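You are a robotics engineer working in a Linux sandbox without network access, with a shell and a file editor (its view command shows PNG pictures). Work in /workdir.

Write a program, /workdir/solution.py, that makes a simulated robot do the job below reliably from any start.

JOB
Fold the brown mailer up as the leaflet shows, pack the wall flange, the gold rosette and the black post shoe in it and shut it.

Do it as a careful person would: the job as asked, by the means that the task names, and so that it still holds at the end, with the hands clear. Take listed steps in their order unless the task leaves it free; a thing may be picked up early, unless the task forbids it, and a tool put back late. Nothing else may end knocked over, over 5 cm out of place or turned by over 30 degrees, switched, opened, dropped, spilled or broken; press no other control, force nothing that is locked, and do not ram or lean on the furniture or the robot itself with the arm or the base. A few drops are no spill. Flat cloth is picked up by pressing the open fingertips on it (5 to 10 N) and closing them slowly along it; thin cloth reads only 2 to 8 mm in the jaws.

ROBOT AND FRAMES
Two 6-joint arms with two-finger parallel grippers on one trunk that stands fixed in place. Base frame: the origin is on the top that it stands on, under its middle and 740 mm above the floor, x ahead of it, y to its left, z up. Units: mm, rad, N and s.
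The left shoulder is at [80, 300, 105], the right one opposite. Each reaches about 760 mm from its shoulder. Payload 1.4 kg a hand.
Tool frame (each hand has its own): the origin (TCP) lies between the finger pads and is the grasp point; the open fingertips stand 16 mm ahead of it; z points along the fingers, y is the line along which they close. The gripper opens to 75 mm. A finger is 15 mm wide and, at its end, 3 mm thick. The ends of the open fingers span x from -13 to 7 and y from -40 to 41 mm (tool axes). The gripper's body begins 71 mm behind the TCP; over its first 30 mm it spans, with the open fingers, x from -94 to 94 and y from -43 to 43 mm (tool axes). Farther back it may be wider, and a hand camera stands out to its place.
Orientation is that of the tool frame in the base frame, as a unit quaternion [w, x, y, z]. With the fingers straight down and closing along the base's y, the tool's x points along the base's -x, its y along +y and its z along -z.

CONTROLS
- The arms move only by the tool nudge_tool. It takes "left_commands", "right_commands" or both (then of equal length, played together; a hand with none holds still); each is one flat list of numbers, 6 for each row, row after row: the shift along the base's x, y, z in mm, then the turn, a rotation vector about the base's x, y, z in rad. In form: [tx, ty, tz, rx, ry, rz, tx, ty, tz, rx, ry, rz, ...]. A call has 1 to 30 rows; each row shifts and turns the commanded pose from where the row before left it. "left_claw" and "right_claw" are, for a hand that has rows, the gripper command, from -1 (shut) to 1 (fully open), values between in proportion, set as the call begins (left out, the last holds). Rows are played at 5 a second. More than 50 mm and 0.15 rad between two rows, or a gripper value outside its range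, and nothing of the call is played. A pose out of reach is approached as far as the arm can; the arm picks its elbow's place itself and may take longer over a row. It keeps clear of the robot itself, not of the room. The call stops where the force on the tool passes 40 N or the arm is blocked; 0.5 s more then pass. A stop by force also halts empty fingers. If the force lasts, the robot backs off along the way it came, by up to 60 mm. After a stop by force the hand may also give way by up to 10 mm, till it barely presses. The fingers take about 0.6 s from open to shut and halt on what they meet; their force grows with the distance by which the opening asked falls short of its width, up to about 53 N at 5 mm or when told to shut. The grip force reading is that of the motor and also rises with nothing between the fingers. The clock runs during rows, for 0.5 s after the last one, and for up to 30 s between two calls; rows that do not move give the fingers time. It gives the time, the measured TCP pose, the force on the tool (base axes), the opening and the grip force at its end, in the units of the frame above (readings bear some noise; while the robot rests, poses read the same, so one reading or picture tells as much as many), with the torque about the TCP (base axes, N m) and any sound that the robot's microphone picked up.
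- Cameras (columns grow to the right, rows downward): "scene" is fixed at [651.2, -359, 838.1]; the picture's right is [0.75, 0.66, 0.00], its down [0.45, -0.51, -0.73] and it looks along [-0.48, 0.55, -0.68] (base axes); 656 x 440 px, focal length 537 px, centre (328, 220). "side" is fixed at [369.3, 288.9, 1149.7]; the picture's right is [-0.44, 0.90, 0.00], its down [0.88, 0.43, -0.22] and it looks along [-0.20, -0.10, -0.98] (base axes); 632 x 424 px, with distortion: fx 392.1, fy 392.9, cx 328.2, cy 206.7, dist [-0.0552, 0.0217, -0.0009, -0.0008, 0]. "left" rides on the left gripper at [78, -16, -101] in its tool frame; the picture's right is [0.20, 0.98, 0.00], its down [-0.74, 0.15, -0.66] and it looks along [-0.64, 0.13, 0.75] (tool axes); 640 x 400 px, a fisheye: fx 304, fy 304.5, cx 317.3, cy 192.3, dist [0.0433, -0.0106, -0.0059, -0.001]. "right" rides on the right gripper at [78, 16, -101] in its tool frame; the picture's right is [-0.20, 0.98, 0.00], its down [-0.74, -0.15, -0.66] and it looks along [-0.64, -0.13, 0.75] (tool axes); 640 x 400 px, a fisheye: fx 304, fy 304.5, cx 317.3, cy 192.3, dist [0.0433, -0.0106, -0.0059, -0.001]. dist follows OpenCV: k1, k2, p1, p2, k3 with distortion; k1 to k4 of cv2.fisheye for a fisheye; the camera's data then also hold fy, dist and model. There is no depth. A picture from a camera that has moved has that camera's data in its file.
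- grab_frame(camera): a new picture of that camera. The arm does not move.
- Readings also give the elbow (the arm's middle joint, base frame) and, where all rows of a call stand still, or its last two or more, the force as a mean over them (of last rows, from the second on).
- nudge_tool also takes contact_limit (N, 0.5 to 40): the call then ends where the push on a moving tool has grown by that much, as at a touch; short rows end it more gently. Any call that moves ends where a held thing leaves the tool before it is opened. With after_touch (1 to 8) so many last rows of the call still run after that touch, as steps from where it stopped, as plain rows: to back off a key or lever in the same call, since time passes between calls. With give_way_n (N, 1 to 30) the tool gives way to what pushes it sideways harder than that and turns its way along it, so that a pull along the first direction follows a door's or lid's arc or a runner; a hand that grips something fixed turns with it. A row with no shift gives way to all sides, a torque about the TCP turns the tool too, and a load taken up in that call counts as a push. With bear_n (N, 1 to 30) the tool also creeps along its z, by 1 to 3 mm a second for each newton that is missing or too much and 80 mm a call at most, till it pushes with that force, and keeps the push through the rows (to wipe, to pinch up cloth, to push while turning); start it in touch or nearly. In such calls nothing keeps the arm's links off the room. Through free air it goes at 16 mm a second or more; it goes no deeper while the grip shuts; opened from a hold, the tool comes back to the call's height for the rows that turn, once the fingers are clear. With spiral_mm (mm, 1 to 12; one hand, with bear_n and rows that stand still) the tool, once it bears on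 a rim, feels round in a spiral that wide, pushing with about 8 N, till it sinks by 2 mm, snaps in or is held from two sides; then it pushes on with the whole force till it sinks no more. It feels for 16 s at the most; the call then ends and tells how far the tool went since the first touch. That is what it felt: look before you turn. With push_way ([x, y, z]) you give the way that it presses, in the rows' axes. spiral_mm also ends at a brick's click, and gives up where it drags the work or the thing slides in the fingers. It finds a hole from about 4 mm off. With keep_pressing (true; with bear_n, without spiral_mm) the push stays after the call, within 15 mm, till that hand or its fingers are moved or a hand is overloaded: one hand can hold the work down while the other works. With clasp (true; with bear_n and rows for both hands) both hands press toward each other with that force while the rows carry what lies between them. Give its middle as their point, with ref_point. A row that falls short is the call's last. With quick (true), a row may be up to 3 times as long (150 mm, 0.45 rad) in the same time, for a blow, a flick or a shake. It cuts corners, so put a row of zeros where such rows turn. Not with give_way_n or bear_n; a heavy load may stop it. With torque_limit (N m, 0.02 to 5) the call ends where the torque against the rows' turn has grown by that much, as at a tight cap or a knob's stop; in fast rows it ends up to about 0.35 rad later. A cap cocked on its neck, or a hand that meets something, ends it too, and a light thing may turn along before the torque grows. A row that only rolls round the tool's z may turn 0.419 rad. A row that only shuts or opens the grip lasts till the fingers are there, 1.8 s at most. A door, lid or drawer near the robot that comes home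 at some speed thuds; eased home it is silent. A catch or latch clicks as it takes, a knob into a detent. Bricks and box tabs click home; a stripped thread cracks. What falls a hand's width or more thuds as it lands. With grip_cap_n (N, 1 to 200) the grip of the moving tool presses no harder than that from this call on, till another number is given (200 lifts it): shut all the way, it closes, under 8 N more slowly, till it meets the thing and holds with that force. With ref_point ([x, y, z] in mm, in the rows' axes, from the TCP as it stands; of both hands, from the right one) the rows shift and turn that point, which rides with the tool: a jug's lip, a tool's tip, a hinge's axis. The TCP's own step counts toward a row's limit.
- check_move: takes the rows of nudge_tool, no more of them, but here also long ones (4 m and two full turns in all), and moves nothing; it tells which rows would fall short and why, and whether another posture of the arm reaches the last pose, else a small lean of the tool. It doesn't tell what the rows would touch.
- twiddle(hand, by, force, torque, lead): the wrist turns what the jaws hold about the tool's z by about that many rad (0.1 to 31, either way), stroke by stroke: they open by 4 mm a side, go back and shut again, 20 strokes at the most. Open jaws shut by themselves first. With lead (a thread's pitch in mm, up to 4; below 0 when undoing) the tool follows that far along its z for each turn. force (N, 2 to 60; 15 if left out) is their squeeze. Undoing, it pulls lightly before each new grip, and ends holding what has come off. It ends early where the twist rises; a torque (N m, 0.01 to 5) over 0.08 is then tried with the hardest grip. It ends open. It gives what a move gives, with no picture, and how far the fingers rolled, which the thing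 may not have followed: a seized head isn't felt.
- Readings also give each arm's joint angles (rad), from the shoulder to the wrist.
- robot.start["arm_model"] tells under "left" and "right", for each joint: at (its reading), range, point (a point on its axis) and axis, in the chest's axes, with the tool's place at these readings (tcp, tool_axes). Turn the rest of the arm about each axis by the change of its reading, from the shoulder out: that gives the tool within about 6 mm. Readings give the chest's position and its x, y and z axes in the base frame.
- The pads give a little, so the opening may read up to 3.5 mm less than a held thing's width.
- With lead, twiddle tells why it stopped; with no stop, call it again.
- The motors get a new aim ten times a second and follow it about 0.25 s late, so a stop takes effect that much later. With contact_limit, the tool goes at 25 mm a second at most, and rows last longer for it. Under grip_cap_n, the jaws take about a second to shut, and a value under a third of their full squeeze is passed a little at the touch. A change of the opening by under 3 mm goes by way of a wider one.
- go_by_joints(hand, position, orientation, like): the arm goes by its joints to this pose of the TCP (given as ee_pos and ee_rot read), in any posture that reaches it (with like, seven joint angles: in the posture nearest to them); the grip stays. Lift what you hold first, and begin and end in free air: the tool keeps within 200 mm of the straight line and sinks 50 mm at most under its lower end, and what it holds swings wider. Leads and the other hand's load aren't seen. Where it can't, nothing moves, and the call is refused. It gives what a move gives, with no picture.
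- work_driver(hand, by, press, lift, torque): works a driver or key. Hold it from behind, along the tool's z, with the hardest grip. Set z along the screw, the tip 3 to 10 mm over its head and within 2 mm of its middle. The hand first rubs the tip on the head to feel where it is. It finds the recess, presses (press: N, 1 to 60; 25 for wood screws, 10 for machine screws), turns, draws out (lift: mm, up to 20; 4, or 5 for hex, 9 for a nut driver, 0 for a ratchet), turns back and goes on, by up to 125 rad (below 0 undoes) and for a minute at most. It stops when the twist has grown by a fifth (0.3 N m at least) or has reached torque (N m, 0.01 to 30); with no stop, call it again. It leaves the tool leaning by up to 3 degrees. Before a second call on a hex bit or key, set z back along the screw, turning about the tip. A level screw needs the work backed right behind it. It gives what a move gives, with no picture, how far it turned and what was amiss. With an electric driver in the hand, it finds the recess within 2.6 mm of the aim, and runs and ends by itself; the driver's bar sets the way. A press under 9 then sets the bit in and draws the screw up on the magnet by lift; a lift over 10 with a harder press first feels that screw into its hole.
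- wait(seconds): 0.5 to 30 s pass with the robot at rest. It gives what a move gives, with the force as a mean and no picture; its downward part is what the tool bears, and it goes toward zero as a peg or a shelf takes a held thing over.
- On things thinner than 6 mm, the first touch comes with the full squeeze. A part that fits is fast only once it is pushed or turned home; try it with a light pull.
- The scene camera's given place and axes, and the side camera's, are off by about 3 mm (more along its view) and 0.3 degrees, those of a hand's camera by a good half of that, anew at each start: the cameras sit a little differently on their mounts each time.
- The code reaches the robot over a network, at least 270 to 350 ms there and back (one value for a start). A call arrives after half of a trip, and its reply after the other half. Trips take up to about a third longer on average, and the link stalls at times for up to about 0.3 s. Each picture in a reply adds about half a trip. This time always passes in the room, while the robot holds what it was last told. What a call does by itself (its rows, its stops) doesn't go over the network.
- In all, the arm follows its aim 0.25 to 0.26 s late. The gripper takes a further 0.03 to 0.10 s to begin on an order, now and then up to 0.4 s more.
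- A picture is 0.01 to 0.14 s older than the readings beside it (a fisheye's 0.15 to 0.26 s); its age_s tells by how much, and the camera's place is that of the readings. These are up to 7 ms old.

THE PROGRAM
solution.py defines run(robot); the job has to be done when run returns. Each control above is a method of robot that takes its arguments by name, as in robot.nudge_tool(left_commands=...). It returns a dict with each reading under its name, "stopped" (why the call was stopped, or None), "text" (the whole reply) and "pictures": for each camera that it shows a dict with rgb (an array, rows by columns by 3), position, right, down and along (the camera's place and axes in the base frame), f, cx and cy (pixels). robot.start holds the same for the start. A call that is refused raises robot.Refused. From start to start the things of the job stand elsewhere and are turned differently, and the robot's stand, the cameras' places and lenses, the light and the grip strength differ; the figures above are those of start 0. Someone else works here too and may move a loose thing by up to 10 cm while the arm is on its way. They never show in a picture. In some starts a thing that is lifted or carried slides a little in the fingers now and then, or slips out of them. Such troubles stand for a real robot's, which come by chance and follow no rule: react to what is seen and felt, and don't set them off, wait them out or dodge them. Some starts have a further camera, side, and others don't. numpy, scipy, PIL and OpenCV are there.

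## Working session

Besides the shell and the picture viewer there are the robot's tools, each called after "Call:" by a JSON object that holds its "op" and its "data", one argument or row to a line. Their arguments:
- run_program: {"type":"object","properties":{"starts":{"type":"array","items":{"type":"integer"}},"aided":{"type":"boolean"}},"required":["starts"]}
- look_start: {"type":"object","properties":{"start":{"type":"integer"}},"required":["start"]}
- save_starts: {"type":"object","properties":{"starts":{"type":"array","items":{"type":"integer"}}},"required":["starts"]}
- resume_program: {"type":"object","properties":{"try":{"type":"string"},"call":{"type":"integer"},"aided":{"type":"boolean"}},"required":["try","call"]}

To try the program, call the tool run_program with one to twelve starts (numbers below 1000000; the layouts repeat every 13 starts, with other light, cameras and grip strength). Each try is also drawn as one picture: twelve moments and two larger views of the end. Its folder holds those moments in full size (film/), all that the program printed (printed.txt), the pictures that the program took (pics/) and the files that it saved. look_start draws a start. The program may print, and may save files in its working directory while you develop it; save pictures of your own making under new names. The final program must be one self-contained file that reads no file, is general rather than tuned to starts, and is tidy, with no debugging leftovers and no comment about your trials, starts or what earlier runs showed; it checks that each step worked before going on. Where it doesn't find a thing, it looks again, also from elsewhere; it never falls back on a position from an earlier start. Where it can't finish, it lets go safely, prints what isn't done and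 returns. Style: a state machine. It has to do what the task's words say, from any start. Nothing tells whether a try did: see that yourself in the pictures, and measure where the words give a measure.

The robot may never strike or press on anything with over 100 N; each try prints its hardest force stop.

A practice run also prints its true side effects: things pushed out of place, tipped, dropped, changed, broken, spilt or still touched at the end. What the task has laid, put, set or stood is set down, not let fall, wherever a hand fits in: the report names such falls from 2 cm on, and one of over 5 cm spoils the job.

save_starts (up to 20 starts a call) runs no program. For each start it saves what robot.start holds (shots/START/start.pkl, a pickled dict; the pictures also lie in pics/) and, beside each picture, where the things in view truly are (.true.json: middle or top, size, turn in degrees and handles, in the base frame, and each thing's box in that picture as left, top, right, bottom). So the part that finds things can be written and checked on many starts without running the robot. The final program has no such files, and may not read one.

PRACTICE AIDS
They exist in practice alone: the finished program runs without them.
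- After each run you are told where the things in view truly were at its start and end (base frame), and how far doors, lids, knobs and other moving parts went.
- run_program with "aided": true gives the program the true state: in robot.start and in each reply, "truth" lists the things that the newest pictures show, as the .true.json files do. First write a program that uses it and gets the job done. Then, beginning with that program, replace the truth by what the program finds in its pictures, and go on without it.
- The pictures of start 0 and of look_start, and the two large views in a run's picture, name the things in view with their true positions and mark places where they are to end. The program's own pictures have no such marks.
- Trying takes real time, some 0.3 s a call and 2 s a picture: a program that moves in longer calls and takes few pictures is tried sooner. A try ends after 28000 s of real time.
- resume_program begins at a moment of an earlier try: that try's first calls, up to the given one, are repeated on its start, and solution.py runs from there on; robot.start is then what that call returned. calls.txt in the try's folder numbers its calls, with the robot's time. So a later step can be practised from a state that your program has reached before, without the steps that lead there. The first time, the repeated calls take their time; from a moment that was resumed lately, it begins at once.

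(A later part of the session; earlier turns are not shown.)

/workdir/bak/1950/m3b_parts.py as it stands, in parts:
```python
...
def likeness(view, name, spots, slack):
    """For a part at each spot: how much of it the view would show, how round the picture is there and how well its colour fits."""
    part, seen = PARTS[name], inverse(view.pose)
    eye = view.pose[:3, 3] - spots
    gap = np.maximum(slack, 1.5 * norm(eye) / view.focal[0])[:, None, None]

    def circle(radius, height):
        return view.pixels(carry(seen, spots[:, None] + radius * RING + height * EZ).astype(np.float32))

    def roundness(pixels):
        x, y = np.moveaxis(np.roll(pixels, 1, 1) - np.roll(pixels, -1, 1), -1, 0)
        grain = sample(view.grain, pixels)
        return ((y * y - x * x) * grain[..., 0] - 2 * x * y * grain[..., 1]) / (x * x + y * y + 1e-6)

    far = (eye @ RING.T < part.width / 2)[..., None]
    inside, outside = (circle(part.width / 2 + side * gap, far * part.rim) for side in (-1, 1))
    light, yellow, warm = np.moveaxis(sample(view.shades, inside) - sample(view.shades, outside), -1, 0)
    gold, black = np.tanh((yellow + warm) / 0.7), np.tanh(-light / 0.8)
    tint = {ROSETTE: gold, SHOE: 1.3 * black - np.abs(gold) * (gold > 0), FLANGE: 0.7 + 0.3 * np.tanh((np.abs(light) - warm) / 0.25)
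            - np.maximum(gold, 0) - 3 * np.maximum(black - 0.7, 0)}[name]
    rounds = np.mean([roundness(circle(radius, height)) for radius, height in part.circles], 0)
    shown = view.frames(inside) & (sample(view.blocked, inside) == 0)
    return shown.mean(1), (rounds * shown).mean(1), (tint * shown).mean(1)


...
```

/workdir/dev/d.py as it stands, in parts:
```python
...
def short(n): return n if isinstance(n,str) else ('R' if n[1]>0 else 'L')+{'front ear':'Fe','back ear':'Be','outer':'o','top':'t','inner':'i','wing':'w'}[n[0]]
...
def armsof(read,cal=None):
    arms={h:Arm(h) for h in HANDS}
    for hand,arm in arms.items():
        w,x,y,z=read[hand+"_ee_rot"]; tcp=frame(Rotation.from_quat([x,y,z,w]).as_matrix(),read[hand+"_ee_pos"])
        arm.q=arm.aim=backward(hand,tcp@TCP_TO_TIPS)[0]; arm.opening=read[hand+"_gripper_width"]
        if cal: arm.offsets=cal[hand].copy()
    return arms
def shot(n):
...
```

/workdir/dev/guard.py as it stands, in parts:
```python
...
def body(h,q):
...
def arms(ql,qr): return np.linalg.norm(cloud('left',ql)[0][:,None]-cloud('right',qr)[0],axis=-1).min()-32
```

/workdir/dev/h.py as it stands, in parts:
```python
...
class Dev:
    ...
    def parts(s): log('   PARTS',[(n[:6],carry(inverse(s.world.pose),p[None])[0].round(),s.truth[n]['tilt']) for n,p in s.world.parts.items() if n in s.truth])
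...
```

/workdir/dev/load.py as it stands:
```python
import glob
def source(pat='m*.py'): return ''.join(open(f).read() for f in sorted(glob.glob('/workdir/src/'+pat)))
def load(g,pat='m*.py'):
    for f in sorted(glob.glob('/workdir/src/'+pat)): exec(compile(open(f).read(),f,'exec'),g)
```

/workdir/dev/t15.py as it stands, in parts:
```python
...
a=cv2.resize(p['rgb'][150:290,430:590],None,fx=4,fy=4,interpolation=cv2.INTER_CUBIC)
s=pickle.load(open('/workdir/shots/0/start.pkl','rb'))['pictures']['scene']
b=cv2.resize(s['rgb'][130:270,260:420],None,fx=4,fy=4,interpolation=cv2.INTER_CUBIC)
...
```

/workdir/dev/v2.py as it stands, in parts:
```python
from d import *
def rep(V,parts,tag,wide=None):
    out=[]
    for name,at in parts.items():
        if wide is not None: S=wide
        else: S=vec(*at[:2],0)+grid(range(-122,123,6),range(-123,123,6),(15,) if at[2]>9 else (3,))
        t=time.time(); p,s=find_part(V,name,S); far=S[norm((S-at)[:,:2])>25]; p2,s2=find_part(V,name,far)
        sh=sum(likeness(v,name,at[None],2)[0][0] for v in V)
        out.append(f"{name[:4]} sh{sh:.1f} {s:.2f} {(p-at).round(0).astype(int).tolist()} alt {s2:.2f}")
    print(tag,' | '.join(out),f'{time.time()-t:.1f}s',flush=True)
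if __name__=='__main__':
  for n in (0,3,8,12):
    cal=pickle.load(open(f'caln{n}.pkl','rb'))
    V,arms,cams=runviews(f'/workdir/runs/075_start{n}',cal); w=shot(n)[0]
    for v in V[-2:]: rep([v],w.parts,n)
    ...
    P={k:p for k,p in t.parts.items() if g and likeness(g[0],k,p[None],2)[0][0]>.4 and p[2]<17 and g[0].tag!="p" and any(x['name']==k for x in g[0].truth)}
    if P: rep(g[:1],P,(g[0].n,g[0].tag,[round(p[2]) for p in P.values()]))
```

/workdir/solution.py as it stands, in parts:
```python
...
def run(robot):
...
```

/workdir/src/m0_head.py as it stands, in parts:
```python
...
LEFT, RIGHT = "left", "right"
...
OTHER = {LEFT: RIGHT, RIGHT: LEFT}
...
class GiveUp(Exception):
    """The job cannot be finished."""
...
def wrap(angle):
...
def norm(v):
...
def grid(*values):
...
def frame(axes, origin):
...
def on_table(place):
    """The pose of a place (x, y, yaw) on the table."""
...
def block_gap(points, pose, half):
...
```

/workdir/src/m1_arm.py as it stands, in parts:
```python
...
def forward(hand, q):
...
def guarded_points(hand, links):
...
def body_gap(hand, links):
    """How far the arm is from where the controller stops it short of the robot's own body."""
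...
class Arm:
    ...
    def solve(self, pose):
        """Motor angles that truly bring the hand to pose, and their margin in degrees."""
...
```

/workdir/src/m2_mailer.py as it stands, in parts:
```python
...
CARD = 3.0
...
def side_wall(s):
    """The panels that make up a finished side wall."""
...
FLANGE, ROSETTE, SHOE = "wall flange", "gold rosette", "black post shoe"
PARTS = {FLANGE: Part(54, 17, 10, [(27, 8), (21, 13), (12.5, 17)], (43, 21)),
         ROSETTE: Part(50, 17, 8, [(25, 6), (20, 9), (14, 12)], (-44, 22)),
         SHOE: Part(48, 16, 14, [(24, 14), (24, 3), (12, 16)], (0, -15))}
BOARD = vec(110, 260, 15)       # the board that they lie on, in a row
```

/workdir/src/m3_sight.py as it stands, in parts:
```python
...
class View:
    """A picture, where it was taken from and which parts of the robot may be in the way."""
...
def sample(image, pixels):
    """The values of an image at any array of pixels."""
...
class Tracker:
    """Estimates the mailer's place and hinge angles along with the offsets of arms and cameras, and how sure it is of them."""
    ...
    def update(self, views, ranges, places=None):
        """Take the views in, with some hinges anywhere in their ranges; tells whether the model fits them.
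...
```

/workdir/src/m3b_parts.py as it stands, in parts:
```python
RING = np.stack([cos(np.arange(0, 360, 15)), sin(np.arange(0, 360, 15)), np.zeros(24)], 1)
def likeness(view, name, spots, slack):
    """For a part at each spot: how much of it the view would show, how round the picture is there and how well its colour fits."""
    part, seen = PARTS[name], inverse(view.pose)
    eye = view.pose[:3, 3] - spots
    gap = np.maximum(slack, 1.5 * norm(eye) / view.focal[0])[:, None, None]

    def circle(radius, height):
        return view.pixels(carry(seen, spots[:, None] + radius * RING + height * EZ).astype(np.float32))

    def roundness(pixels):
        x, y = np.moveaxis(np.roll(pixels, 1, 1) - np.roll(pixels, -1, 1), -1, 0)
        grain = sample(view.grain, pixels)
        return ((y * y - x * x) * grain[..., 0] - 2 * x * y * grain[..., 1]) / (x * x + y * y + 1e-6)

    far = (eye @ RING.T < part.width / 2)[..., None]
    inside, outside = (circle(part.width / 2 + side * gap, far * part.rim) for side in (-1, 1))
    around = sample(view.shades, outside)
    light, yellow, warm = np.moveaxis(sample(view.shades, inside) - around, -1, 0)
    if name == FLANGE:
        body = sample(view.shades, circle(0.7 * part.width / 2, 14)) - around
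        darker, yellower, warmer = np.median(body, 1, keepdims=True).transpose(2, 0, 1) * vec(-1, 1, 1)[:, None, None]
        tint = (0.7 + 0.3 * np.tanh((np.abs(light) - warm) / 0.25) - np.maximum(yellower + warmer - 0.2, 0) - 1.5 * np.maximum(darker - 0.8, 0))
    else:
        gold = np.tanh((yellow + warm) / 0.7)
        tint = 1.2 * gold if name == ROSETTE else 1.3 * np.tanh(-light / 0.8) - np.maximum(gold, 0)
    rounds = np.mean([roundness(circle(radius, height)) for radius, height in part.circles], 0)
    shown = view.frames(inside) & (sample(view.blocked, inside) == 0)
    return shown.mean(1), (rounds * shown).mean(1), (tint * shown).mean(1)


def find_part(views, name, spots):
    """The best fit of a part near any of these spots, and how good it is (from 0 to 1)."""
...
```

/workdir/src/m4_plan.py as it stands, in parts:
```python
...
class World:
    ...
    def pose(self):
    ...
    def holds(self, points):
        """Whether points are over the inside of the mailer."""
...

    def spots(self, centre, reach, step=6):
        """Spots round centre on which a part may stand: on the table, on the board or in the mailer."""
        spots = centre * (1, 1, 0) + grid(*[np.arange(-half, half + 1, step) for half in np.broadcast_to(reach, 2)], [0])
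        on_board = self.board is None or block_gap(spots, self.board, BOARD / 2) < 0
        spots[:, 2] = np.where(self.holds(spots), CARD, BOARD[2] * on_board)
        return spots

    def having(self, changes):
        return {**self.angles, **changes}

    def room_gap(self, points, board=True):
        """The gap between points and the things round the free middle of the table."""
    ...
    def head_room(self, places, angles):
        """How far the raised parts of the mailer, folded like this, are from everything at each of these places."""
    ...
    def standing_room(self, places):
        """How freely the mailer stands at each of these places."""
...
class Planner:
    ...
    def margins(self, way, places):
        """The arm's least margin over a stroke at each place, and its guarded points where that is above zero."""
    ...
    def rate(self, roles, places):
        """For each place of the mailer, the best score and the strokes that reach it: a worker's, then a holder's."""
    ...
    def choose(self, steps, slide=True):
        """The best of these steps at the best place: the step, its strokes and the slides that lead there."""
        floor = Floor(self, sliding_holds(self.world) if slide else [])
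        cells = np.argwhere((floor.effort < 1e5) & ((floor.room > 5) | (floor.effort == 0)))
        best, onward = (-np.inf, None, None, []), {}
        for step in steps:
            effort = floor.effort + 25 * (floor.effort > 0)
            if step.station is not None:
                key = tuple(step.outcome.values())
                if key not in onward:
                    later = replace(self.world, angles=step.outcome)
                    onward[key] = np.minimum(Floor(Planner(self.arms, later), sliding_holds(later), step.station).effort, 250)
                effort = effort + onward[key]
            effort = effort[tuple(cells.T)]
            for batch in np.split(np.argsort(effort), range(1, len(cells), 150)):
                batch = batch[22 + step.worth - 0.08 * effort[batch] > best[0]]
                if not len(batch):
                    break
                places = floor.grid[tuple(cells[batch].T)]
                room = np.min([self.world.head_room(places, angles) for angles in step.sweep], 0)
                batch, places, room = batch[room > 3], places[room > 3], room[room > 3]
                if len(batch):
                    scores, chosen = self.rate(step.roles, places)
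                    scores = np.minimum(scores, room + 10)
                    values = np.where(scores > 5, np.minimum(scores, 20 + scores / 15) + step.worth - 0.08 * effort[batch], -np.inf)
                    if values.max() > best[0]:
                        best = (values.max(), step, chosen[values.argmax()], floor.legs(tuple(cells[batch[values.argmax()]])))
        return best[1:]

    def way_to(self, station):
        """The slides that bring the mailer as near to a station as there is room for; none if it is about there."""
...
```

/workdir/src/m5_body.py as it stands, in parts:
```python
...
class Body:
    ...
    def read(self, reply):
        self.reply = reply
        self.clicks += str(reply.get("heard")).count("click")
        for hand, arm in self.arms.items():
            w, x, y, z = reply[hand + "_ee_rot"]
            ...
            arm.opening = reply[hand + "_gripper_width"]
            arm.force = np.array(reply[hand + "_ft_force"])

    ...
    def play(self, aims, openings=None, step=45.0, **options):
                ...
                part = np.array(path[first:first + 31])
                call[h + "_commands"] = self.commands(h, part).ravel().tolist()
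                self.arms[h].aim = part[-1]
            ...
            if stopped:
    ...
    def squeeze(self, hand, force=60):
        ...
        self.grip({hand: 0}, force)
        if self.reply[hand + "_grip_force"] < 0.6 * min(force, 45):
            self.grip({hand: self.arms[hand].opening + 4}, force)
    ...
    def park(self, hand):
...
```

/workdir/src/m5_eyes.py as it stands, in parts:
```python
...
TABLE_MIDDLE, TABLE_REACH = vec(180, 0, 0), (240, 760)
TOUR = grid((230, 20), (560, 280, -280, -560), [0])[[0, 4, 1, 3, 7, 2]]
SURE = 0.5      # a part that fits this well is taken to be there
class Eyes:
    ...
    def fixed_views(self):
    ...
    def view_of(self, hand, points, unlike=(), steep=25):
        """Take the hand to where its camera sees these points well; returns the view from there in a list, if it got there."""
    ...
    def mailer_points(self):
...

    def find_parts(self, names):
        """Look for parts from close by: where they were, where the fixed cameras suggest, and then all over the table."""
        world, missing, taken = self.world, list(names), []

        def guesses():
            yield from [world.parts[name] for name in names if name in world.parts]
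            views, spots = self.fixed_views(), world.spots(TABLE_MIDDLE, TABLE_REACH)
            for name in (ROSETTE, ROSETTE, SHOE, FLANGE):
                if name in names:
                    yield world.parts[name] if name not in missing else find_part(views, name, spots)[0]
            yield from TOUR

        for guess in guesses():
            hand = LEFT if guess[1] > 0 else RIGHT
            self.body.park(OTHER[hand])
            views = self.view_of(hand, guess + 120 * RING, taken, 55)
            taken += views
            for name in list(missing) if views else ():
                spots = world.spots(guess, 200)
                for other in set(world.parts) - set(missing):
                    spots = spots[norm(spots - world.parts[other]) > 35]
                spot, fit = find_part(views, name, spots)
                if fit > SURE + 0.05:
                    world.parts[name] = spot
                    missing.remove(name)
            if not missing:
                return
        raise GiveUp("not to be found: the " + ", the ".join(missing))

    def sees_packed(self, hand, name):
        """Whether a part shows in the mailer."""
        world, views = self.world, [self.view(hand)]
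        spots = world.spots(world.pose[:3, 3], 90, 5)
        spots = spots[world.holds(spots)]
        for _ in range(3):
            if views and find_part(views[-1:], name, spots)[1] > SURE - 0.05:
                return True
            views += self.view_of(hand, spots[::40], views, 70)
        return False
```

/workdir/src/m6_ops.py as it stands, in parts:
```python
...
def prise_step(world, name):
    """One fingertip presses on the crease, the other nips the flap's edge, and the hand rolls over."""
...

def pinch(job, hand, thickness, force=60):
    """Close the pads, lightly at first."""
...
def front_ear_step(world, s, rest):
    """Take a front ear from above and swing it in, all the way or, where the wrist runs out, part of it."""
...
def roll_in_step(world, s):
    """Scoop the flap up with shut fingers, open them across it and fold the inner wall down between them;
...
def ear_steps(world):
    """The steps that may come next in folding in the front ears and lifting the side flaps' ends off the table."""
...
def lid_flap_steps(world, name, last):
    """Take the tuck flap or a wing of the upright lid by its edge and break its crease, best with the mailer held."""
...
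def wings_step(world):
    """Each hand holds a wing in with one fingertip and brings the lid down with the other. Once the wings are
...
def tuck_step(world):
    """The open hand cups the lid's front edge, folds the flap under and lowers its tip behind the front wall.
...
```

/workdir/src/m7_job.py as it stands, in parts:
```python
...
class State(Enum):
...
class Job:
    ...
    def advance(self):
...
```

```bash
cd /workdir; cat > dev/ed.py <<'E'
import os; os.chdir('/workdir')
def sub(f,a,b,n=1):
    s=open(f).read(); assert s.count(a)>=1,(f,a); assert n==0 or s.count(a)==n,(f,a,s.count(a)); open(f,'w').write(s.replace(a,b))
def cut(f,a,b,new):
    s=open(f).read(); i=s.index(a); j=s.index(b,i) if b else len(s); open(f,'w').write(s[:i]+new+s[j:])
H,M1,M2,M3,P,M4,M5,EY,M6,M7=['src/'+x for x in('m0_head.py','m1_arm.py','m2_mailer.py','m3_sight.py','m3b_parts.py','m4_plan.py','m5_body.py','m5_eyes.py','m6_ops.py','m7_job.py')]
E
cd dev; python3 - <<'E'
from ed import *
cut(P,'    around = sample(view.shades','    rounds = np.mean','''    light, yellow, warm = np.moveaxis(sample(view.shades, inside) - sample(view.shades, outside), -1, 0)
    gold, black = np.tanh((yellow + warm) / 0.7), np.tanh(-light / 0.8)
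    tint = {ROSETTE: 1.2 * gold, SHOE: 1.3 * black - np.maximum(gold, 0),
            FLANGE: 0.6 + 0.4 * np.tanh((np.abs(light) - warm) / 0.25) - np.maximum(gold, 0)}[name]
''')
cut(M4,'    def spots(self','    def having','''    def spots(self, centre, reach, others):
        """Spots round centre on which a part may stand beside these others: on the table, on the board or in the mailer."""
        spots = centre * (1, 1, 0) + grid(*[np.arange(-half, half + 1, 6) for half in np.broadcast_to(reach, 2)], [0])
        on_board = self.board is None or block_gap(spots, self.board, BOARD / 2) < 0
        spots[:, 2] = np.where(self.holds(spots), CARD, BOARD[2] * on_board)
        for name in others:
            spots = spots[norm((spots - self.parts[name])[:, :2]) > 38]
        return spots

''')
cut(EY,'    def find_parts(self',None,'''    def find_parts(self, names):
        """Look for parts from close by: where they were, where the fixed cameras suggest, and then all over the table.

        The flange comes last, since the others are as round as it and it has no colour of its own."""
        world, missing, taken = self.world, [name for name in (ROSETTE, SHOE, FLANGE) if name in names], []

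        def search(views, name, centre, reach):
            return find_part(views, name, world.spots(centre, reach, set(world.parts) - set(missing)))

        def guesses():
            yield from [world.parts[name] for name in missing if name in world.parts]
            views = self.fixed_views()
            for _ in range(3):
                yield search(views, missing[0], TABLE_MIDDLE, TABLE_REACH)[0]
            yield from TOUR

        for guess in guesses():
            hand = LEFT if guess[1] > 0 else RIGHT
            self.body.park(OTHER[hand])
            for view in self.view_of(hand, guess + 120 * RING, taken, 55):
                taken.append(view)
                for name in list(missing):
                    spot, fit = search([view], name, guess, 200)
                    if fit > SURE + 0.08:
                        world.parts[name] = spot
                        missing.remove(name)
            if not missing:
                return
        raise GiveUp("not to be found: the " + ", the ".join(missing))

    def sees_packed(self, hand, name):
        """Whether a part shows in the mailer."""
        world, views = self.world, [self.view(hand)]
        spots = world.spots(world.pose[:3, 3], 90, set(PARTS) - {name})
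        spots = spots[world.holds(spots)]
        for tries in itertools.count():
            if find_part(views[-1:], name, spots)[1] > SURE - 0.05:
                return True
            if tries == 2:
                return False
            views += self.view_of(hand, spots[::20], views, 70)
''')
E
sed -i 's/^        t=time.time(); p,s=find_part/        for o,b in ALL.items():\n            if o!=name and name==FLANGE: S=S[norm((S-b)[:,:2])>38]\n        t=time.time(); p,s=find_part/; s/^def rep(V,parts,tag,wide=None):/def rep(V,parts,tag,wide=None,ALL=None):\n    ALL=ALL or parts/; s/for p in P.values()\]))/for p in P.values()]),None,t.parts)/' v2.py; python3 v2.py | cut -c1-75; python3 v4.py | cut -c1-50
```

```text
0 wall sh0.3 0.40 [46, -122, 0] alt 0.40 | gold sh1.0 0.68 [-1, -1, 0] alt 
0 wall sh1.0 0.73 [1, 0, 0] alt 0.37 | gold sh1.0 0.70 [-2, -2, 0] alt 0.13
3 wall sh0.5 0.52 [-3, 6, 0] alt 0.39 | gold sh1.0 0.69 [1, 2, 0] alt 0.12 
3 wall sh0.8 0.69 [-1, 2, 0] alt 0.37 | gold sh1.0 0.70 [2, -1, 0] alt 0.19
8 wall sh1.0 0.67 [6, 4, 0] alt 0.39 | gold sh1.0 0.70 [7, 2, 0] alt 0.11 |
8 wall sh0.5 0.49 [-1, 0, 0] alt 0.38 | gold sh1.0 0.76 [1, 1, 0] alt 0.14 
12 wall sh0.5 0.51 [5, 0, 0] alt 0.33 | gold sh1.0 0.75 [1, 1, 0] alt 0.13 
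12 wall sh1.0 0.72 [-1, 2, 0] alt 0.35 | gold sh1.0 0.77 [1, 1, 0] alt 0.14
(4, 'c', [15, 15, 15]) wall sh1.0 0.69 [5, 2, 0] alt 0.41 | gold sh1.0 0.54
(11, 'c', [15]) blac sh0.4 0.27 [-5, 10, 0] alt 0.20 0.1s
(18, 'f', [3, 15]) wall sh0.5 0.51 [3, 0, 0] alt 0.41 | blac sh0.5 0.32 [-2
(22, 'c', [15, 15]) gold sh1.0 0.71 [-2, -5, 0] alt 0.16 | blac sh1.0 0.67 
(28, 'c', [3]) wall sh1.0 0.63 [-3, 1, 0] alt 0.41 0.1s
(35, 'f', [3, 3]) wall sh1.0 0.63 [-6, 4, 0] alt 0.43 | gold sh0.8 0.71 [3,
(40, 'c', [15]) blac sh1.0 0.74 [-1, 0, 0] alt 0.14 0.1s
(46, 'c', [3, 3]) wall sh1.0 0.64 [-5, 2, 0] alt 0.55 | gold sh1.0 0.74 [3,
(53, 'f', [3, 3, 3]) wall sh1.0 0.58 [-5, 2, 0] alt 0.37 | gold sh1.0 0.75 
0 wall sh2.0 0.69 [-4, -2, 0] alt 0.56 | gold sh2.
1 wall sh1.0 0.65 [-9, 0, 0] alt 0.53 | gold sh1.0
2 wall sh2.0 0.71 [-4, -2, 0] alt 0.46 | gold sh2.
3 wall sh1.4 0.66 [-2, -2, 0] alt 0.52 | gold sh1.
4 wall sh2.0 0.60 [9, 6, 0] alt 0.49 | gold sh2.0 
5 wall sh2.0 0.62 [-1, -5, 0] alt 0.51 | gold sh2.
6 wall sh2.0 0.70 [3, -2, 0] alt 0.53 | gold sh2.0
7 wall sh0.6 0.65 [-2, -1, 0] alt 0.57 | gold sh1.
8 wall sh2.0 0.65 [5, 2, 0] alt 0.54 | gold sh1.9 
9 wall sh2.0 0.65 [2, -3, 0] alt 0.49 | gold sh1.4
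10 wall sh1.6 0.69 [-2, -3, 0] alt 0.54 | gold sh2
11 wall sh1.6 0.61 [-306, 357, 0] alt 0.61 | gold 
12 wall sh0.4 0.60 [-134, 453, 0] alt 0.60 | gold 
13 wall sh1.0 0.65 [3, 3, 0] alt 0.49 | gold sh1.0
16 wall sh0.8 0.59 [6, -3, 0] alt 0.43 | gold sh1.
19 wall sh1.0 0.63 [-5, -5, 0] alt 0.50 | gold sh0
22 wall sh1.0 0.63 [0, 2, 0] alt 0.47 | gold sh1.0
25 wall sh0.6 0.53 [4, 17, 0] alt 0.49 | gold sh1.
```

```bash
cd /workdir/dev; python3 - <<'E'
from ed import *
sub(EY,'''                    if fit > SURE + 0.08:
                        world.parts[name] = spot
                        missing.remove(name)
''','''                    if fit < SURE + 0.05:
                        break
                    world.parts[name] = spot
                    missing.remove(name)
''')
E
cat > fake.py <<'E'
"""offline run of the state machine on a perfect kinematic robot"""
from d import *
import d
START=pickle.load(open('/workdir/shots/0/start.pkl','rb'))
class Robot:
    class Refused(Exception): pass
    def __init__(s):
        s.start=START; s.T={}; s.w={h:75. for h in HANDS}; s.n=0; s.t=0
        for h in HANDS:
            w,x,y,z=START[h+'_ee_rot']; s.T[h]=frame(Rotation.from_quat([x,y,z,w]).as_matrix(),START[h+'_ee_pos'])
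    def reply(s):
        r=dict(stopped=None,text='',heard='click click')
        for h in HANDS:
            x,y,z,w=Rotation.from_matrix(s.T[h][:3,:3]).as_quat(); r.update({h+'_ee_rot':[w,x,y,z],h+'_ee_pos':s.T[h][:3,3].copy(),h+'_gripper_width':s.w[h],h+'_ft_force':[0,0,0],h+'_grip_force':50})
        return r
    def wait(s,seconds): s.n+=1; s.t+=seconds+.4; return s.reply()
    def check_move(s,**k): s.n+=1; s.t+=.4; return s.reply()
    def nudge_tool(s,**k):
        s.n+=1; f=sys._getframe(); L={}
        while f: L.setdefault(f.f_code.co_name,f.f_locals); f=f.f_back
        for h in HANDS:
            if h+'_commands' in k:
                R=np.reshape(k[h+'_commands'],(-1,6)); assert len(R)<=30 and norm(R[:,:3]).max()<50 and norm(R[:,3:]).max()<.15
                for r in R: s.T[h]=frame(Rotation.from_rotvec(r[3:]).as_matrix()@s.T[h][:3,:3],s.T[h][:3,3]+r[:3])
            if h+'_claw' in k:
                s.w[h]=(k[h+'_claw']+1)*37.5
                if s.w[h]<1: s.w[h]=L['prise']['span'] if 'prise' in L else L['pinch']['thickness']-.7 if 'pinch' in L else PARTS[L['pick_up']['name']].width-1 if 'pick_up' in L else 2.3
        s.t+=.9+.2*len(R); return s.reply()
class FakeEyes(Eyes):
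    def view(s,name): s.body.robot.t+=.6; v=View.__new__(View); v.camera=s.cameras[name]; v.q=v.camera.arm and v.camera.arm.q; return v
    def survey(s,with_hands):
        s.tracker=Tracker(s.world,list(s.cameras.values())); s.world.place=TRUE.place+DP
        for h in HANDS: s.body.park(h)
    def look(s,hands,ranges):
        if not s.view_of(hands[0],s.mailer_points()): print('[no vantage]',end='')
    def confirm(s,h): pass
    def confirm_part(s,h,n): pass
    def find_parts(s,names): s.world.parts.update({n:TRUE.parts[n] for n in names})
    def sees_packed(s,h,n): return True
d.Eyes=FakeEyes
class J(Job):
    def attempt(s,run,ways,sweep=()):
        h=ways[0].how; p=s.body.planner; w=s.world
        if isinstance(run,partial): P=run.args[0][-1]; print(f"{ways[0].hand[0]}>({P[0]:.0f},{P[1]:.0f},{wrap(P[2]):.0f})",end=' ',flush=True)
        else: print(f"{run.__name__.replace('fold_','')[:6]}{short(h['name']) if 'name' in h else ''}:{''.join(x.hand[0] for x in ways)}{p.rate([[x] for x in ways],w.place[None])[0][0]:.0f}",end=' ',flush=True)
        super().attempt(run,ways,sweep)
def go(lay,dp=(0,0,0),stop=None):
    global TRUE,DP
    TRUE=shot(lay)[0]; DP=vec(*dp)
    for k in range(3):
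        if len(TRUE.parts)<3: TRUE.parts.update(shot(lay+13)[0].parts)
    r=Robot(); j=J(r); t=time.time(); print(lay,TRUE.place,end=' ')
    if stop:
        while j.state!=State[stop]: j.advance()
    else: j.run()
    print(f'   calls {r.n} sim {r.t:.0f}s cpu {time.time()-t:.0f}s',flush=True); return j
if __name__=='__main__':
    for a in sys.argv[1:]: go(int(a))
E
export OMP_NUM_THREADS=1 OPENBLAS_NUM_THREADS=1; (timeout 500 python3 fake.py 12 > /tmp/f1.txt 2>&1 &  timeout 500 python3 fake.py 0 > /tmp/f2.txt 2>&1; wait); cat /tmp/f1.txt /tmp/f2.txt
```

```text
12 [132. -75. -97.] priseLBe:r27 priseRBe:r25 creaseLBe:l17 l>(168,-108,-133) prisefront:r27 l>(168,-75,-133) creasefront:l15 l>(186,-75,-145) creasefront:r20 l>(114,-9,-85) creaseLBe:r19 creaseRBe:r17 creaseRBe:l19 raise_RBe:r15 l>(225,0,-90) l>(225,-33,-78) front_RFe:rl23 front_LFe:lr20 front_RFe:rl13 priseLi:l19 front_LFe:lr12 priseRi:r20 l>(225,33,-78) roll_i:rl15 l>(225,-66,-102) roll_i:lr15 l>(225,0,-90) pack:r19 pack:r20 pack:r18 l>(225,-66,-102) lid_fltuck:lr28 l>(243,33,-90) lid_flRw:rl10 l>(243,0,-90) lid_flLw:lr9 bring_Rw:rl23 tuck_i:lr25 The mailer is folded, packed and shut.
   calls 558 sim 1267s cpu 292s
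0 [130. 130.  99.] prisefront:l27 creasefront:l17 l>(184,-134,-153) creasefront:r21 priseLBe:r22 r>(130,-2,-93) priseRBe:l23 creaseLBe:l17 creaseLBe:r19 creaseRBe:r17 creaseRBe:l19 raise_RBe:r15 r>(225,0,-90) l>(225,-33,-78) front_RFe:rl23 front_LFe:lr20 front_RFe:rl13 priseLi:l19 front_LFe:lr12 priseRi:r20 l>(225,33,-78) roll_i:rl15 l>(225,-66,-102) roll_i:lr15 l>(225,0,-90) pack:l20 pack:l19 pack:l18 l>(225,66,-78) lid_fltuck:rl28 lid_flRw:rl10 l>(243,0,-90) lid_flLw:lr9 bring_Rw:rl23 tuck_i:rl25 The mailer is folded, packed and shut.
   calls 519 sim 1195s cpu 274s
```

```bash
cd /workdir/dev; cat > w1.py <<'E'
from fake import *
def mkw(lay=12,place=(225,0,-90),**A):
    j=J(Robot()); w=j.world; w.place=vec(*place); T=shot(lay)[0]; w.parts=dict(T.parts); w.board=T.board
    return j,w,j.body.planner
def stage(w,k):
    a=w.angles; a.update(dict.fromkeys(HINGES,0.))
    a.update({'front':90,('back ear',1):90,('back ear',-1):90,'back':47})
    if k>=1: a.update({('front ear',s):90 for s in (1,-1)})
    if k>=2: a.update({('inner',s):22 for s in (1,-1)})
    if k>=3: a.update(dict.fromkeys(side_wall(1),90),back=86)
    if k>=4: a.update(dict.fromkeys(side_wall(-1),90),back=85)
    if k>=5: a['tuck']=55
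    if k>=6: a['wing',1]=52
    if k>=7: a['wing',-1]=52
    if k>=8: a.update({('wing',1):88,('wing',-1):88,'lid':44})
def table(p,st,yaw=(-90,),X=range(170,251,15),Y=range(-80,81,20)):
    for t in yaw:
        G=grid(X,Y,[t]); sc,ch=p.rate(st.roles,G); room=np.min([p.world.head_room(G,a) for a in st.sweep],0)
        print(st.name,t,[round(max(x.merit for x in r)) for r in st.roles]); print(np.c_[list(X),np.minimum(sc,room+10).reshape(len(X),-1).round()].astype(int))
if __name__=='__main__':
    j,w,p=mkw()
    stage(w,0); table(p,front_ear_step(w,1,90))
    stage(w,1); table(p,prise_step(w,('inner',1)))
    stage(w,2); table(p,roll_in_step(w,1))
    stage(w,3); table(p,roll_in_step(w,-1))
    stage(w,4); table(p,lid_flap_steps(w,'tuck',98)[0]); table(p,lid_flap_steps(w,'tuck',98)[1])
    stage(w,5); table(p,lid_flap_steps(w,('wing',1),95)[0]); table(p,lid_flap_steps(w,('wing',1),95)[1])
    stage(w,7); table(p,wings_step(w))
    stage(w,8); table(p,tuck_step(w))
E
python3 w1.py
```

```text
fold in a front ear -90 [20, 25]
[[170   0   0   0   3  11  16  12   2  10]
 [185   0   0   0   6  14  20  20  16  20]
 [200   0   3   8  13  17  20  20  20  20]
 [215   0   4   7  13  13  16  20  20  20]
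 [230   0   3   4   6  13  13  15  20  20]
 [245   0   2   7   5   6  13  13  14  20]]
prise up the inner -90 [17]
[[170   0   0   0   3  19  19  19  19  19]
 [185   0   0   0  10  20  19  19  19  19]
 [200   0   0   4  19  20  19  19  19  19]
 [215   0   5  16  20  20  19  19  19  19]
 [230  11  18  20  20  20  19  19  19  20]
 [245  19  20  20  20  20  19  19  19  20]]
roll in a side wall -90 [13, 24]
[[170   0   0   0   0   0   0   0   0   0]
 [185   0   0   0   2   0   0   0   0   0]
 [200   0   0   6  10  11  12   6   0   0]
 [215   3   6   8  12  14  14  14   0   0]
 [230   8  10  11  13  14  15  15  10   7]
 [245   8  12  13  14  15  15  15  15  15]]
roll in a side wall -90 [13, 24]
[[170   0   0   0   0   0   0   0   0   0]
 [185   0   0   0   1   0   2   0   0   0]
 [200   0   0   6  12  11  10   6   0   0]
 [215   0   0  14  14  14  12   8   5   3]
 [230   7  10  14  14  14  13  11   8   8]
 [245  14  14  15  15  14  14  13  12   8]]
fold the tuck -90 [25, 24]
[[170  15   9   5   2   0   2   5   9  15]
 [185  18  13   9   5   3   5   9  13  18]
 [200  21  15  13  10   7  10  13  15  21]
 [215  24  19  14  13   8  13  14  19  24]
 [230  24  24  18  14  11  14  18  24  24]
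 [245  26  24  24  19  16  19  24  24  26]]
fold the tuck -90 [25]
[[170  15   9   4   1   0   1   4   9  15]
 [185  17  12   8   4   2   4   8  12  17]
 [200  20  14  12   9   6   9  12  14  20]
 [215  24  18  13  13   7  13  13  18  24]
 [230  24  24  18  13  10  13  18  24  24]
 [245  26  24  24  19  15  19  24  24  26]]
fold the wing -90 [25, 23]
[[170   0   0   0   0   8  12   8   8  12]
 [185   0   0   0   0   9  13  12  12  13]
 [200   0   0   0   0  12  13  13  13  13]
 [215   0   0   0   0  12  13  13  13  13]
 [230   0   0   0   0  13  13  13  13  13]
 [245   0   0   0   0  13  13  13  13  13]]
fold the wing -90 [25]
[[170   0   0   0   0   7  12   8   8  12]
 [185   0   0   0   0   9  12  12  12  12]
 [200   0   0   0   0  12  12  12  12  13]
 [215   0   0   0   0  12  13  13  13  13]
 [230   0   0   0   0  12  13  13  13  13]
 [245   0   0   0   0  12  13  13  13  13]]
bring the wings in -90 [25, 25]
[[170   0   4  14  19  23  19  14   4   0]
 [185   0   6  17  19  23  19  17   6   0]
 [200   0  16  18  19  23  19  18  16   0]
 [215   0  16  19  19  23  19  19  16   0]
 [230   0  16  19  19  23  19  19  16   0]
 [245   3  16  19  19  22  19  19  16   3]]
tuck the flap in -90 [25, 21]
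[[170  12  18  25  24  20  24  25  18  12]
 [185  16  25  25  25  25  25  25  25  16]
 [200  25  25  25  25  25  25  25  25  25]
 [215  25  25  25  25  25  25  25  25  25]
 [230  25  25  25  25  25  25  25  25  25]
 [245  25  25  25  25  25  25  25  25  25]]
```

```bash
cd /workdir/dev; python3 - <<'E'
from ed import *
sub(M4,'effort = floor.effort + 25 * (floor.effort > 0)','effort = floor.effort + (120 if step.station is None else 45) * (floor.effort > 0)')
E
export OMP_NUM_THREADS=1 OPENBLAS_NUM_THREADS=1; (timeout 550 python3 -m cProfile -o /tmp/prof fake.py 12 > /tmp/f1.txt 2>&1 &  timeout 550 python3 fake.py 8 11 > /tmp/f2.txt 2>&1; wait); cat /tmp/f1.txt /tmp/f2.txt; python3 -c "
import pstats; pstats.Stats('/tmp/prof').sort_stats('cumtime').print_stats(40)" | cut -c1-150 | sed 's,/workdir/src/,,' | tail -42
```

```text
12 [132. -75. -97.] priseLBe:r27 priseRBe:r25 creaseLBe:l17 l>(168,-108,-133) prisefront:r27 l>(168,-75,-133) creasefront:l15 l>(186,-75,-145) creasefront:r20 l>(114,-9,-85) creaseLBe:r19 creaseRBe:r17 creaseRBe:l19 raise_RBe:r15 l>(225,0,-90) l>(225,-33,-78) front_RFe:rl23 front_LFe:lr20 front_RFe:rl13 priseLi:l19 front_LFe:lr12 priseRi:r20 l>(225,33,-78) roll_i:rl15 l>(225,-66,-102) roll_i:lr15 l>(225,0,-90) pack:r19 pack:r20 pack:r18 l>(225,-66,-102) lid_fltuck:lr28 l>(243,33,-90) lid_flRw:rl10 l>(243,0,-90) lid_flLw:lr9 bring_Rw:rl23 tuck_i:lr25 The mailer is folded, packed and shut.
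   calls 558 sim 1267s cpu 400s
8 [ 136.  109. -100.] priseLBe:l27 creaseLBe:l19 l>(154,307,176) prisefront:l27 r>(190,109,140) creasefront:l20 creasefront:r17 l>(190,43,32) priseRBe:l27 creaseRBe:l20 l>(208,43,68) creaseLBe:l10 Setback in raising the back wall: there is no way to raise the back wall.
Setback in raising the back wall: there is no way to raise the back wall.
Setback in raising the back wall: there is no way to raise the back wall.
Setback in raising the back wall: there is no way to raise the back wall.
Setback in raising the back wall: there is no way to raise the back wall.
Setback in raising the back wall: there is no way to raise the back wall.
Setback in raising the back wall: there is no way to raise the back wall.
Setback in raising the back wall: there is no way to raise the back wall.
Setback in raising the back wall: there is no way to raise the back wall.
Setback in raising the back wall: there is no way to raise the back wall.
Setback in raising the back wall: there is no way to raise the back wall.
Setback in raising the back wall: there is no way to raise the back wall.
Setback in raising the back wall: there is no way to raise the back wall.
Setback in raising the back wall: there is no way to raise the back wall.
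Setback in raising the back wall: there is no way to raise the back wall.
Stopped: too much went wrong in raising the back wall. Not done: raising the back wall; sliding the mailer to where both hands reach it; folding in the front ears; rolling in the side walls; packing the parts; folding the tuck flap and the wings; bringing the wings in; shutting the lid; checking that the mailer stays shut
   calls 175 sim 384s cpu 158s
11 [140.  79. -74.] priseRBe:l27 priseLBe:l25 creaseRBe:r15 r>(158,79,-50) prisefront:l23 creasefront:r13 r>(176,46,-38) creasefront:l16 r>(122,13,-86) creaseRBe:l19 creaseLBe:l17 creaseLBe:r19 raise_LBe:l15 r>(212,46,-110) front_LFe:lr24 front_RFe:rl23 front_LFe:lr13 front_RFe:rl12 priseLi:l20 priseRi:r12 l>(230,145,-74) roll_i:rl14 l>(230,-20,-98) roll_i:lr15 pack:r19 pack:r20 pack:r6 lid_fltuck:lr24 lid_flRw:rl9 lid_flLw:lr9 bring_Rw:rl20 tuck_i:rl25 The mailer is folded, packed and shut.
   calls 490 sim 1125s cpu 227s
    396/1    0.006    0.000  400.354  400.354 {built-in method builtins.exec}
        1    0.000    0.000  400.354  400.354 fake.py:1(<module>)
        1    0.001    0.001  399.652  399.652 fake.py:47(go)
        1    0.000    0.000  399.556  399.556 m7_job.py:40(run)
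       54    0.001    0.000  399.555    7.399 m7_job.py:51(advance)
       41    0.006    0.000  260.984    6.365 m7_job.py:146(work_on)
    58813   33.162    0.001  200.043    0.003 m2_mailer.py:78(card_gap)
       36    0.058    0.002  153.940    4.276 m4_plan.py:152(choose)
       14    0.000    0.000  147.562   10.540 m7_job.py:75(flaps)
  1434342   26.169    0.000  127.669    0.000 m0_head.py:68(rotation)
     8479    0.504    0.000  122.046    0.014 m4_plan.py:73(stroke)
    72147    3.799    0.000  119.171    0.002 m2_mailer.py:69(unfold)
  1172775    6.635    0.000  117.016    0.000 m0_head.py:90(turn)
       38    0.002    0.000  112.751    2.967 fake.py:42(attempt)
       38    0.002    0.000  112.535    2.961 m7_job.py:170(attempt)
      122    0.004    0.000  101.166    0.829 m5_body.py:135(travel)
      383    0.776    0.002   98.857    0.258 m4_plan.py:195(free_margin)
      122    0.031    0.000   98.523    0.808 m4_plan.py:229(route)
      222    0.189    0.001   97.491    0.439 m4_plan.py:234(rating)
     9999    1.672    0.000   90.344    0.009 m4_plan.py:101(margins)
       61   18.561    0.304   83.517    1.369 m4_plan.py:258(__init__)
        8    0.000    0.000   66.348    8.294 m7_job.py:93(ears)
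   953630   26.174    0.000   65.560    0.000 m2_mailer.py:29(beyond)
        7    0.000    0.000   62.923    8.989 m7_job.py:117(lid_flaps)
  2611424   62.601    0.000   62.601    0.000 {method 'reduce' of 'numpy.ufunc' objects}
       15    0.001    0.000   57.176    3.812 m6_ops.py:426(flap_steps)
      176    0.262    0.001   50.757    0.288 m4_plan.py:121(rate)
        5    0.000    0.000   50.622   10.124 m7_job.py:96(side_walls)
   974944    0.750    0.000   48.820    0.000 {method 'max' of 'numpy.ndarray' objects}
    11087    0.428    0.000   47.896    0.004 m1_arm.py:173(solve)
       39    0.000    0.000   46.477    1.192 fake.py:34(look)
       39    0.002    0.000   46.249    1.186 m5_eyes.py:28(view_of)
       49    0.003    0.000   45.794    0.935 m6_ops.py:28(approach)
       12    0.000    0.000   42.978    3.581 m7_job.py:162(slide)
    12221    0.381    0.000   42.827    0.004 m1_arm.py:88(sag)
     2684    0.083    0.000   41.104    0.015 m6_ops.py:109(clasping)
```

```bash
cd /workdir/dev; cat > w2.py <<'E'
from w1 import *
j,w,p=mkw(); stage(w,0)
print(w.board[:3,3],w.standing_room(w.place[None]),p.way_to(MAIN_STATION))
S=ear_steps(w); print([p.rate(s.roles,w.place[None])[0] for s in S]); st,ch,legs=p.choose(S); print([l[1][-1] for l in legs])
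E
python3 w2.py; grep -n "120 if" ../src/m4_plan.py; sed -n 150,182p ../src/m4_plan.py
```

```text
[ 243. -500.   -0.] [35.5] []
[array([13.]), array([13.])]
[]
158:            effort = floor.effort + (120 if step.station is None else 45) * (floor.effort > 0)
        return best, chosen

    def choose(self, steps, slide=True):
        """The best of these steps at the best place: the step, its strokes and the slides that lead there."""
        floor = Floor(self, sliding_holds(self.world) if slide else [])
        cells = np.argwhere((floor.effort < 1e5) & ((floor.room > 5) | (floor.effort == 0)))
        best, onward = (-np.inf, None, None, []), {}
        for step in steps:
            effort = floor.effort + (120 if step.station is None else 45) * (floor.effort > 0)
            if step.station is not None:
                key = tuple(step.outcome.values())
                if key not in onward:
                    later = replace(self.world, angles=step.outcome)
                    onward[key] = np.minimum(Floor(Planner(self.arms, later), sliding_holds(later), step.station).effort, 250)
                effort = effort + onward[key]
            effort = effort[tuple(cells.T)]
            for batch in np.split(np.argsort(effort), range(1, len(cells), 150)):
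                batch = batch[22 + step.worth - 0.08 * effort[batch] > best[0]]
                if not len(batch):
                    break
                places = floor.grid[tuple(cells[batch].T)]
                room = np.min([self.world.head_room(places, angles) for angles in step.sweep], 0)
                batch, places, room = batch[room > 3], places[room > 3], room[room > 3]
                if len(batch):
                    scores, chosen = self.rate(step.roles, places)
                    scores = np.minimum(scores, room + 10)
                    values = np.where(scores > 5, np.minimum(scores, 20 + scores / 15) + step.worth - 0.08 * effort[batch], -np.inf)
                    if values.max() > best[0]:
                        best = (values.max(), step, chosen[values.argmax()], floor.legs(tuple(cells[batch[values.argmax()]])))
        return best[1:]

    def way_to(self, station):
        """The slides that bring the mailer as near to a station as there is room for; none if it is about there."""
```

```bash
cd /workdir/dev; cat >> w1.py <<'E'
def why(p,st,place,n=3):
    place=vec(*place)[None]; sc,ch=p.rate(st.roles,place); print(st.name,sc)
    for role in st.roles:
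        R=sorted([(min(p.margins(x,place)[0][0],x.merit),i) for i,x in enumerate(role)])[::-1][:n]
        for m,i in R:
            x=role[i]; q,sl=p.arms[x.hand].solve(on_table(place[0])@x.poses); L=forward(x.hand,q); jm=np.degrees(np.minimum(q-JOINT_LOW,JOINT_HIGH-q))
            print('   ',x.hand,'*' if ch[0] and any(x is c for c in ch[0]) else ' ',round(m),'merit',round(x.merit),'3slack',round(3*sl.min()),'j',np.unravel_index(jm.argmin(),jm.shape)[::-1].__repr__().replace('np.int64',''),'body',round(body_gap(x.hand,L).min()),'room',round(p.world.room_gap(guarded_points(x.hand,L)).min()+10),{k:round(v) for k,v in x.how.items() if isinstance(v,(int,float))})
E
cat > w2.py <<'E'
from w1 import *
j,w,p=mkw(); M=MAIN_STATION
for f in (87,90,93,96):
    stage(w,0); w.angles['front']=f; why(p,front_ear_step(w,1,90),M,2)
for b in (83,86,89):
    stage(w,4); w.angles['back']=b; why(p,lid_flap_steps(w,'tuck',98)[1],M,2)
    stage(w,5); w.angles['back']=b; why(p,lid_flap_steps(w,('wing',1),95)[1],M,2)
stage(w,2); w.angles['front']=93;why(p,roll_in_step(w,1),M)
stage(w,3); w.angles['front']=93;why(p,roll_in_step(w,-1),M)
E
python3 w2.py
```

```text
fold in a front ear [13.1]
    right * 11 merit 11 3slack 24 j ((5), (5)) body 43 room 198 {'opening': 24, 'approach': 45, 'last': 80, 'thickness': 3}
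    right   7 merit 17 3slack 7 j ((5), (5)) body 31 room 179 {'opening': 24, 'approach': 45, 'last': 80, 'thickness': 3}
    left   25 merit 25 3slack 63 j ((3), (0)) body 52 room 138 {}
    left   25 merit 25 3slack 66 j ((3), (0)) body 49 room 125 {}
fold in a front ear [13.]
    right * 11 merit 11 3slack 16 j ((5), (5)) body 48 room 188 {'opening': 24, 'approach': 45, 'last': 80, 'thickness': 3}
    right   2 merit 2 3slack 34 j ((5), (5)) body 55 room 203 {'opening': 24, 'approach': 45, 'last': 80, 'thickness': 3}
    left   25 merit 25 3slack 63 j ((3), (0)) body 52 room 138 {}
    left   25 merit 25 3slack 66 j ((3), (0)) body 49 room 125 {}
fold in a front ear [10.3]
    right * 8 merit 11 3slack 8 j ((5), (5)) body 53 room 177 {'opening': 24, 'approach': 45, 'last': 80, 'thickness': 3}
    right   2 merit 2 3slack 27 j ((5), (5)) body 60 room 200 {'opening': 24, 'approach': 45, 'last': 80, 'thickness': 3}
    left   25 merit 25 3slack 63 j ((3), (0)) body 52 room 138 {}
    left   25 merit 25 3slack 66 j ((3), (0)) body 49 room 125 {}
fold in a front ear [3.7]
    right * 2 merit 2 3slack 19 j ((5), (5)) body 66 room 189 {'opening': 24, 'approach': 45, 'last': 80, 'thickness': 3}
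    right   1 merit 11 3slack 1 j ((5), (5)) body 58 room 166 {'opening': 24, 'approach': 45, 'last': 80, 'thickness': 3}
    left   25 merit 25 3slack 63 j ((3), (0)) body 52 room 138 {}
    left   25 merit 25 3slack 66 j ((3), (0)) body 49 room 125 {}
fold the tuck [11.7]
    right * 9 merit 21 3slack 9 j ((2), (5)) body 114 room 146 {'opening': 24, 'approach': 45, 'last': 98, 'lid': -8}
    left   9 merit 21 3slack 9 j ((2), (5)) body 114 room 146 {'opening': 24, 'approach': 45, 'last': 98, 'lid': -8}
fold the wing [12.1]
    right * 11 merit 11 3slack 16 j ((3), (0)) body 36 room 134 {'opening': 24, 'approach': 45, 'last': 95, 'lid': 0}
    right   7 merit 7 3slack 16 j ((3), (0)) body 44 room 134 {'opening': 24, 'approach': 45, 'last': 95, 'lid': -8}
fold the tuck [7.1]
    right   6 merit 11 3slack 6 j ((4), (0)) body 103 room 131 {'opening': 24, 'approach': 45, 'last': 98, 'lid': -8}
    left * 6 merit 11 3slack 6 j ((4), (0)) body 103 room 131 {'opening': 24, 'approach': 45, 'last': 98, 'lid': -8}
fold the wing [12.2]
    right * 11 merit 11 3slack 22 j ((3), (0)) body 32 room 141 {'opening': 24, 'approach': 45, 'last': 95, 'lid': 0}
    right   7 merit 7 3slack 22 j ((3), (0)) body 38 room 141 {'opening': 24, 'approach': 45, 'last': 95, 'lid': -8}
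fold the tuck [7.8]
    right   7 merit 11 3slack 7 j ((4), (0)) body 97 room 139 {'opening': 24, 'approach': 45, 'last': 98, 'lid': -8}
    left * 7 merit 11 3slack 7 j ((4), (0)) body 97 room 139 {'opening': 24, 'approach': 45, 'last': 98, 'lid': -8}
fold the wing [12.3]
    right * 11 merit 11 3slack 28 j ((3), (0)) body 28 room 138 {'opening': 24, 'approach': 45, 'last': 95, 'lid': 0}
    right   7 merit 7 3slack 28 j ((3), (0)) body 32 room 138 {'opening': 24, 'approach': 45, 'last': 95, 'lid': -8}
roll in a side wall [14.4]
    right * 13 merit 13 3slack 18 j ((2), (7)) body 20 room 71 {'s': 1}
    right   11 merit 11 3slack 41 j ((3), (0)) body 28 room 71 {'s': 1}
    right   10 merit 10 3slack 18 j ((2), (7)) body 31 room 85 {'s': 1}
    left   25 merit 25 3slack 50 j ((3), (0)) body 55 room 104 {'opening': 24, 'lean': 52, 'swing': 90, 'up': 55}
    left * 17 merit 17 3slack 52 j ((3), (0)) body 53 room 108 {'opening': 24, 'lean': 52, 'swing': 90, 'up': 50}
    left   9 merit 9 3slack 31 j ((3), (0)) body 55 room 90 {'opening': 24, 'lean': 44, 'swing': 90, 'up': 50}
roll in a side wall [14.4]
    left * 13 merit 13 3slack 18 j ((2), (7)) body 20 room 81 {'s': -1}
    left   11 merit 11 3slack 41 j ((3), (0)) body 28 room 81 {'s': -1}
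    left   10 merit 10 3slack 18 j ((2), (7)) body 31 room 92 {'s': -1}
    right   24 merit 24 3slack 79 j ((3), (0)) body 66 room 201 {'opening': 36, 'thickness': 10}
    left   24 merit 24 3slack 45 j ((3), (0)) body 86 room 211 {'opening': 36, 'thickness': 10}
    right   23 merit 23 3slack 102 j ((3), (0)) body 55 room 200 {'opening': 36, 'thickness': 10}
```

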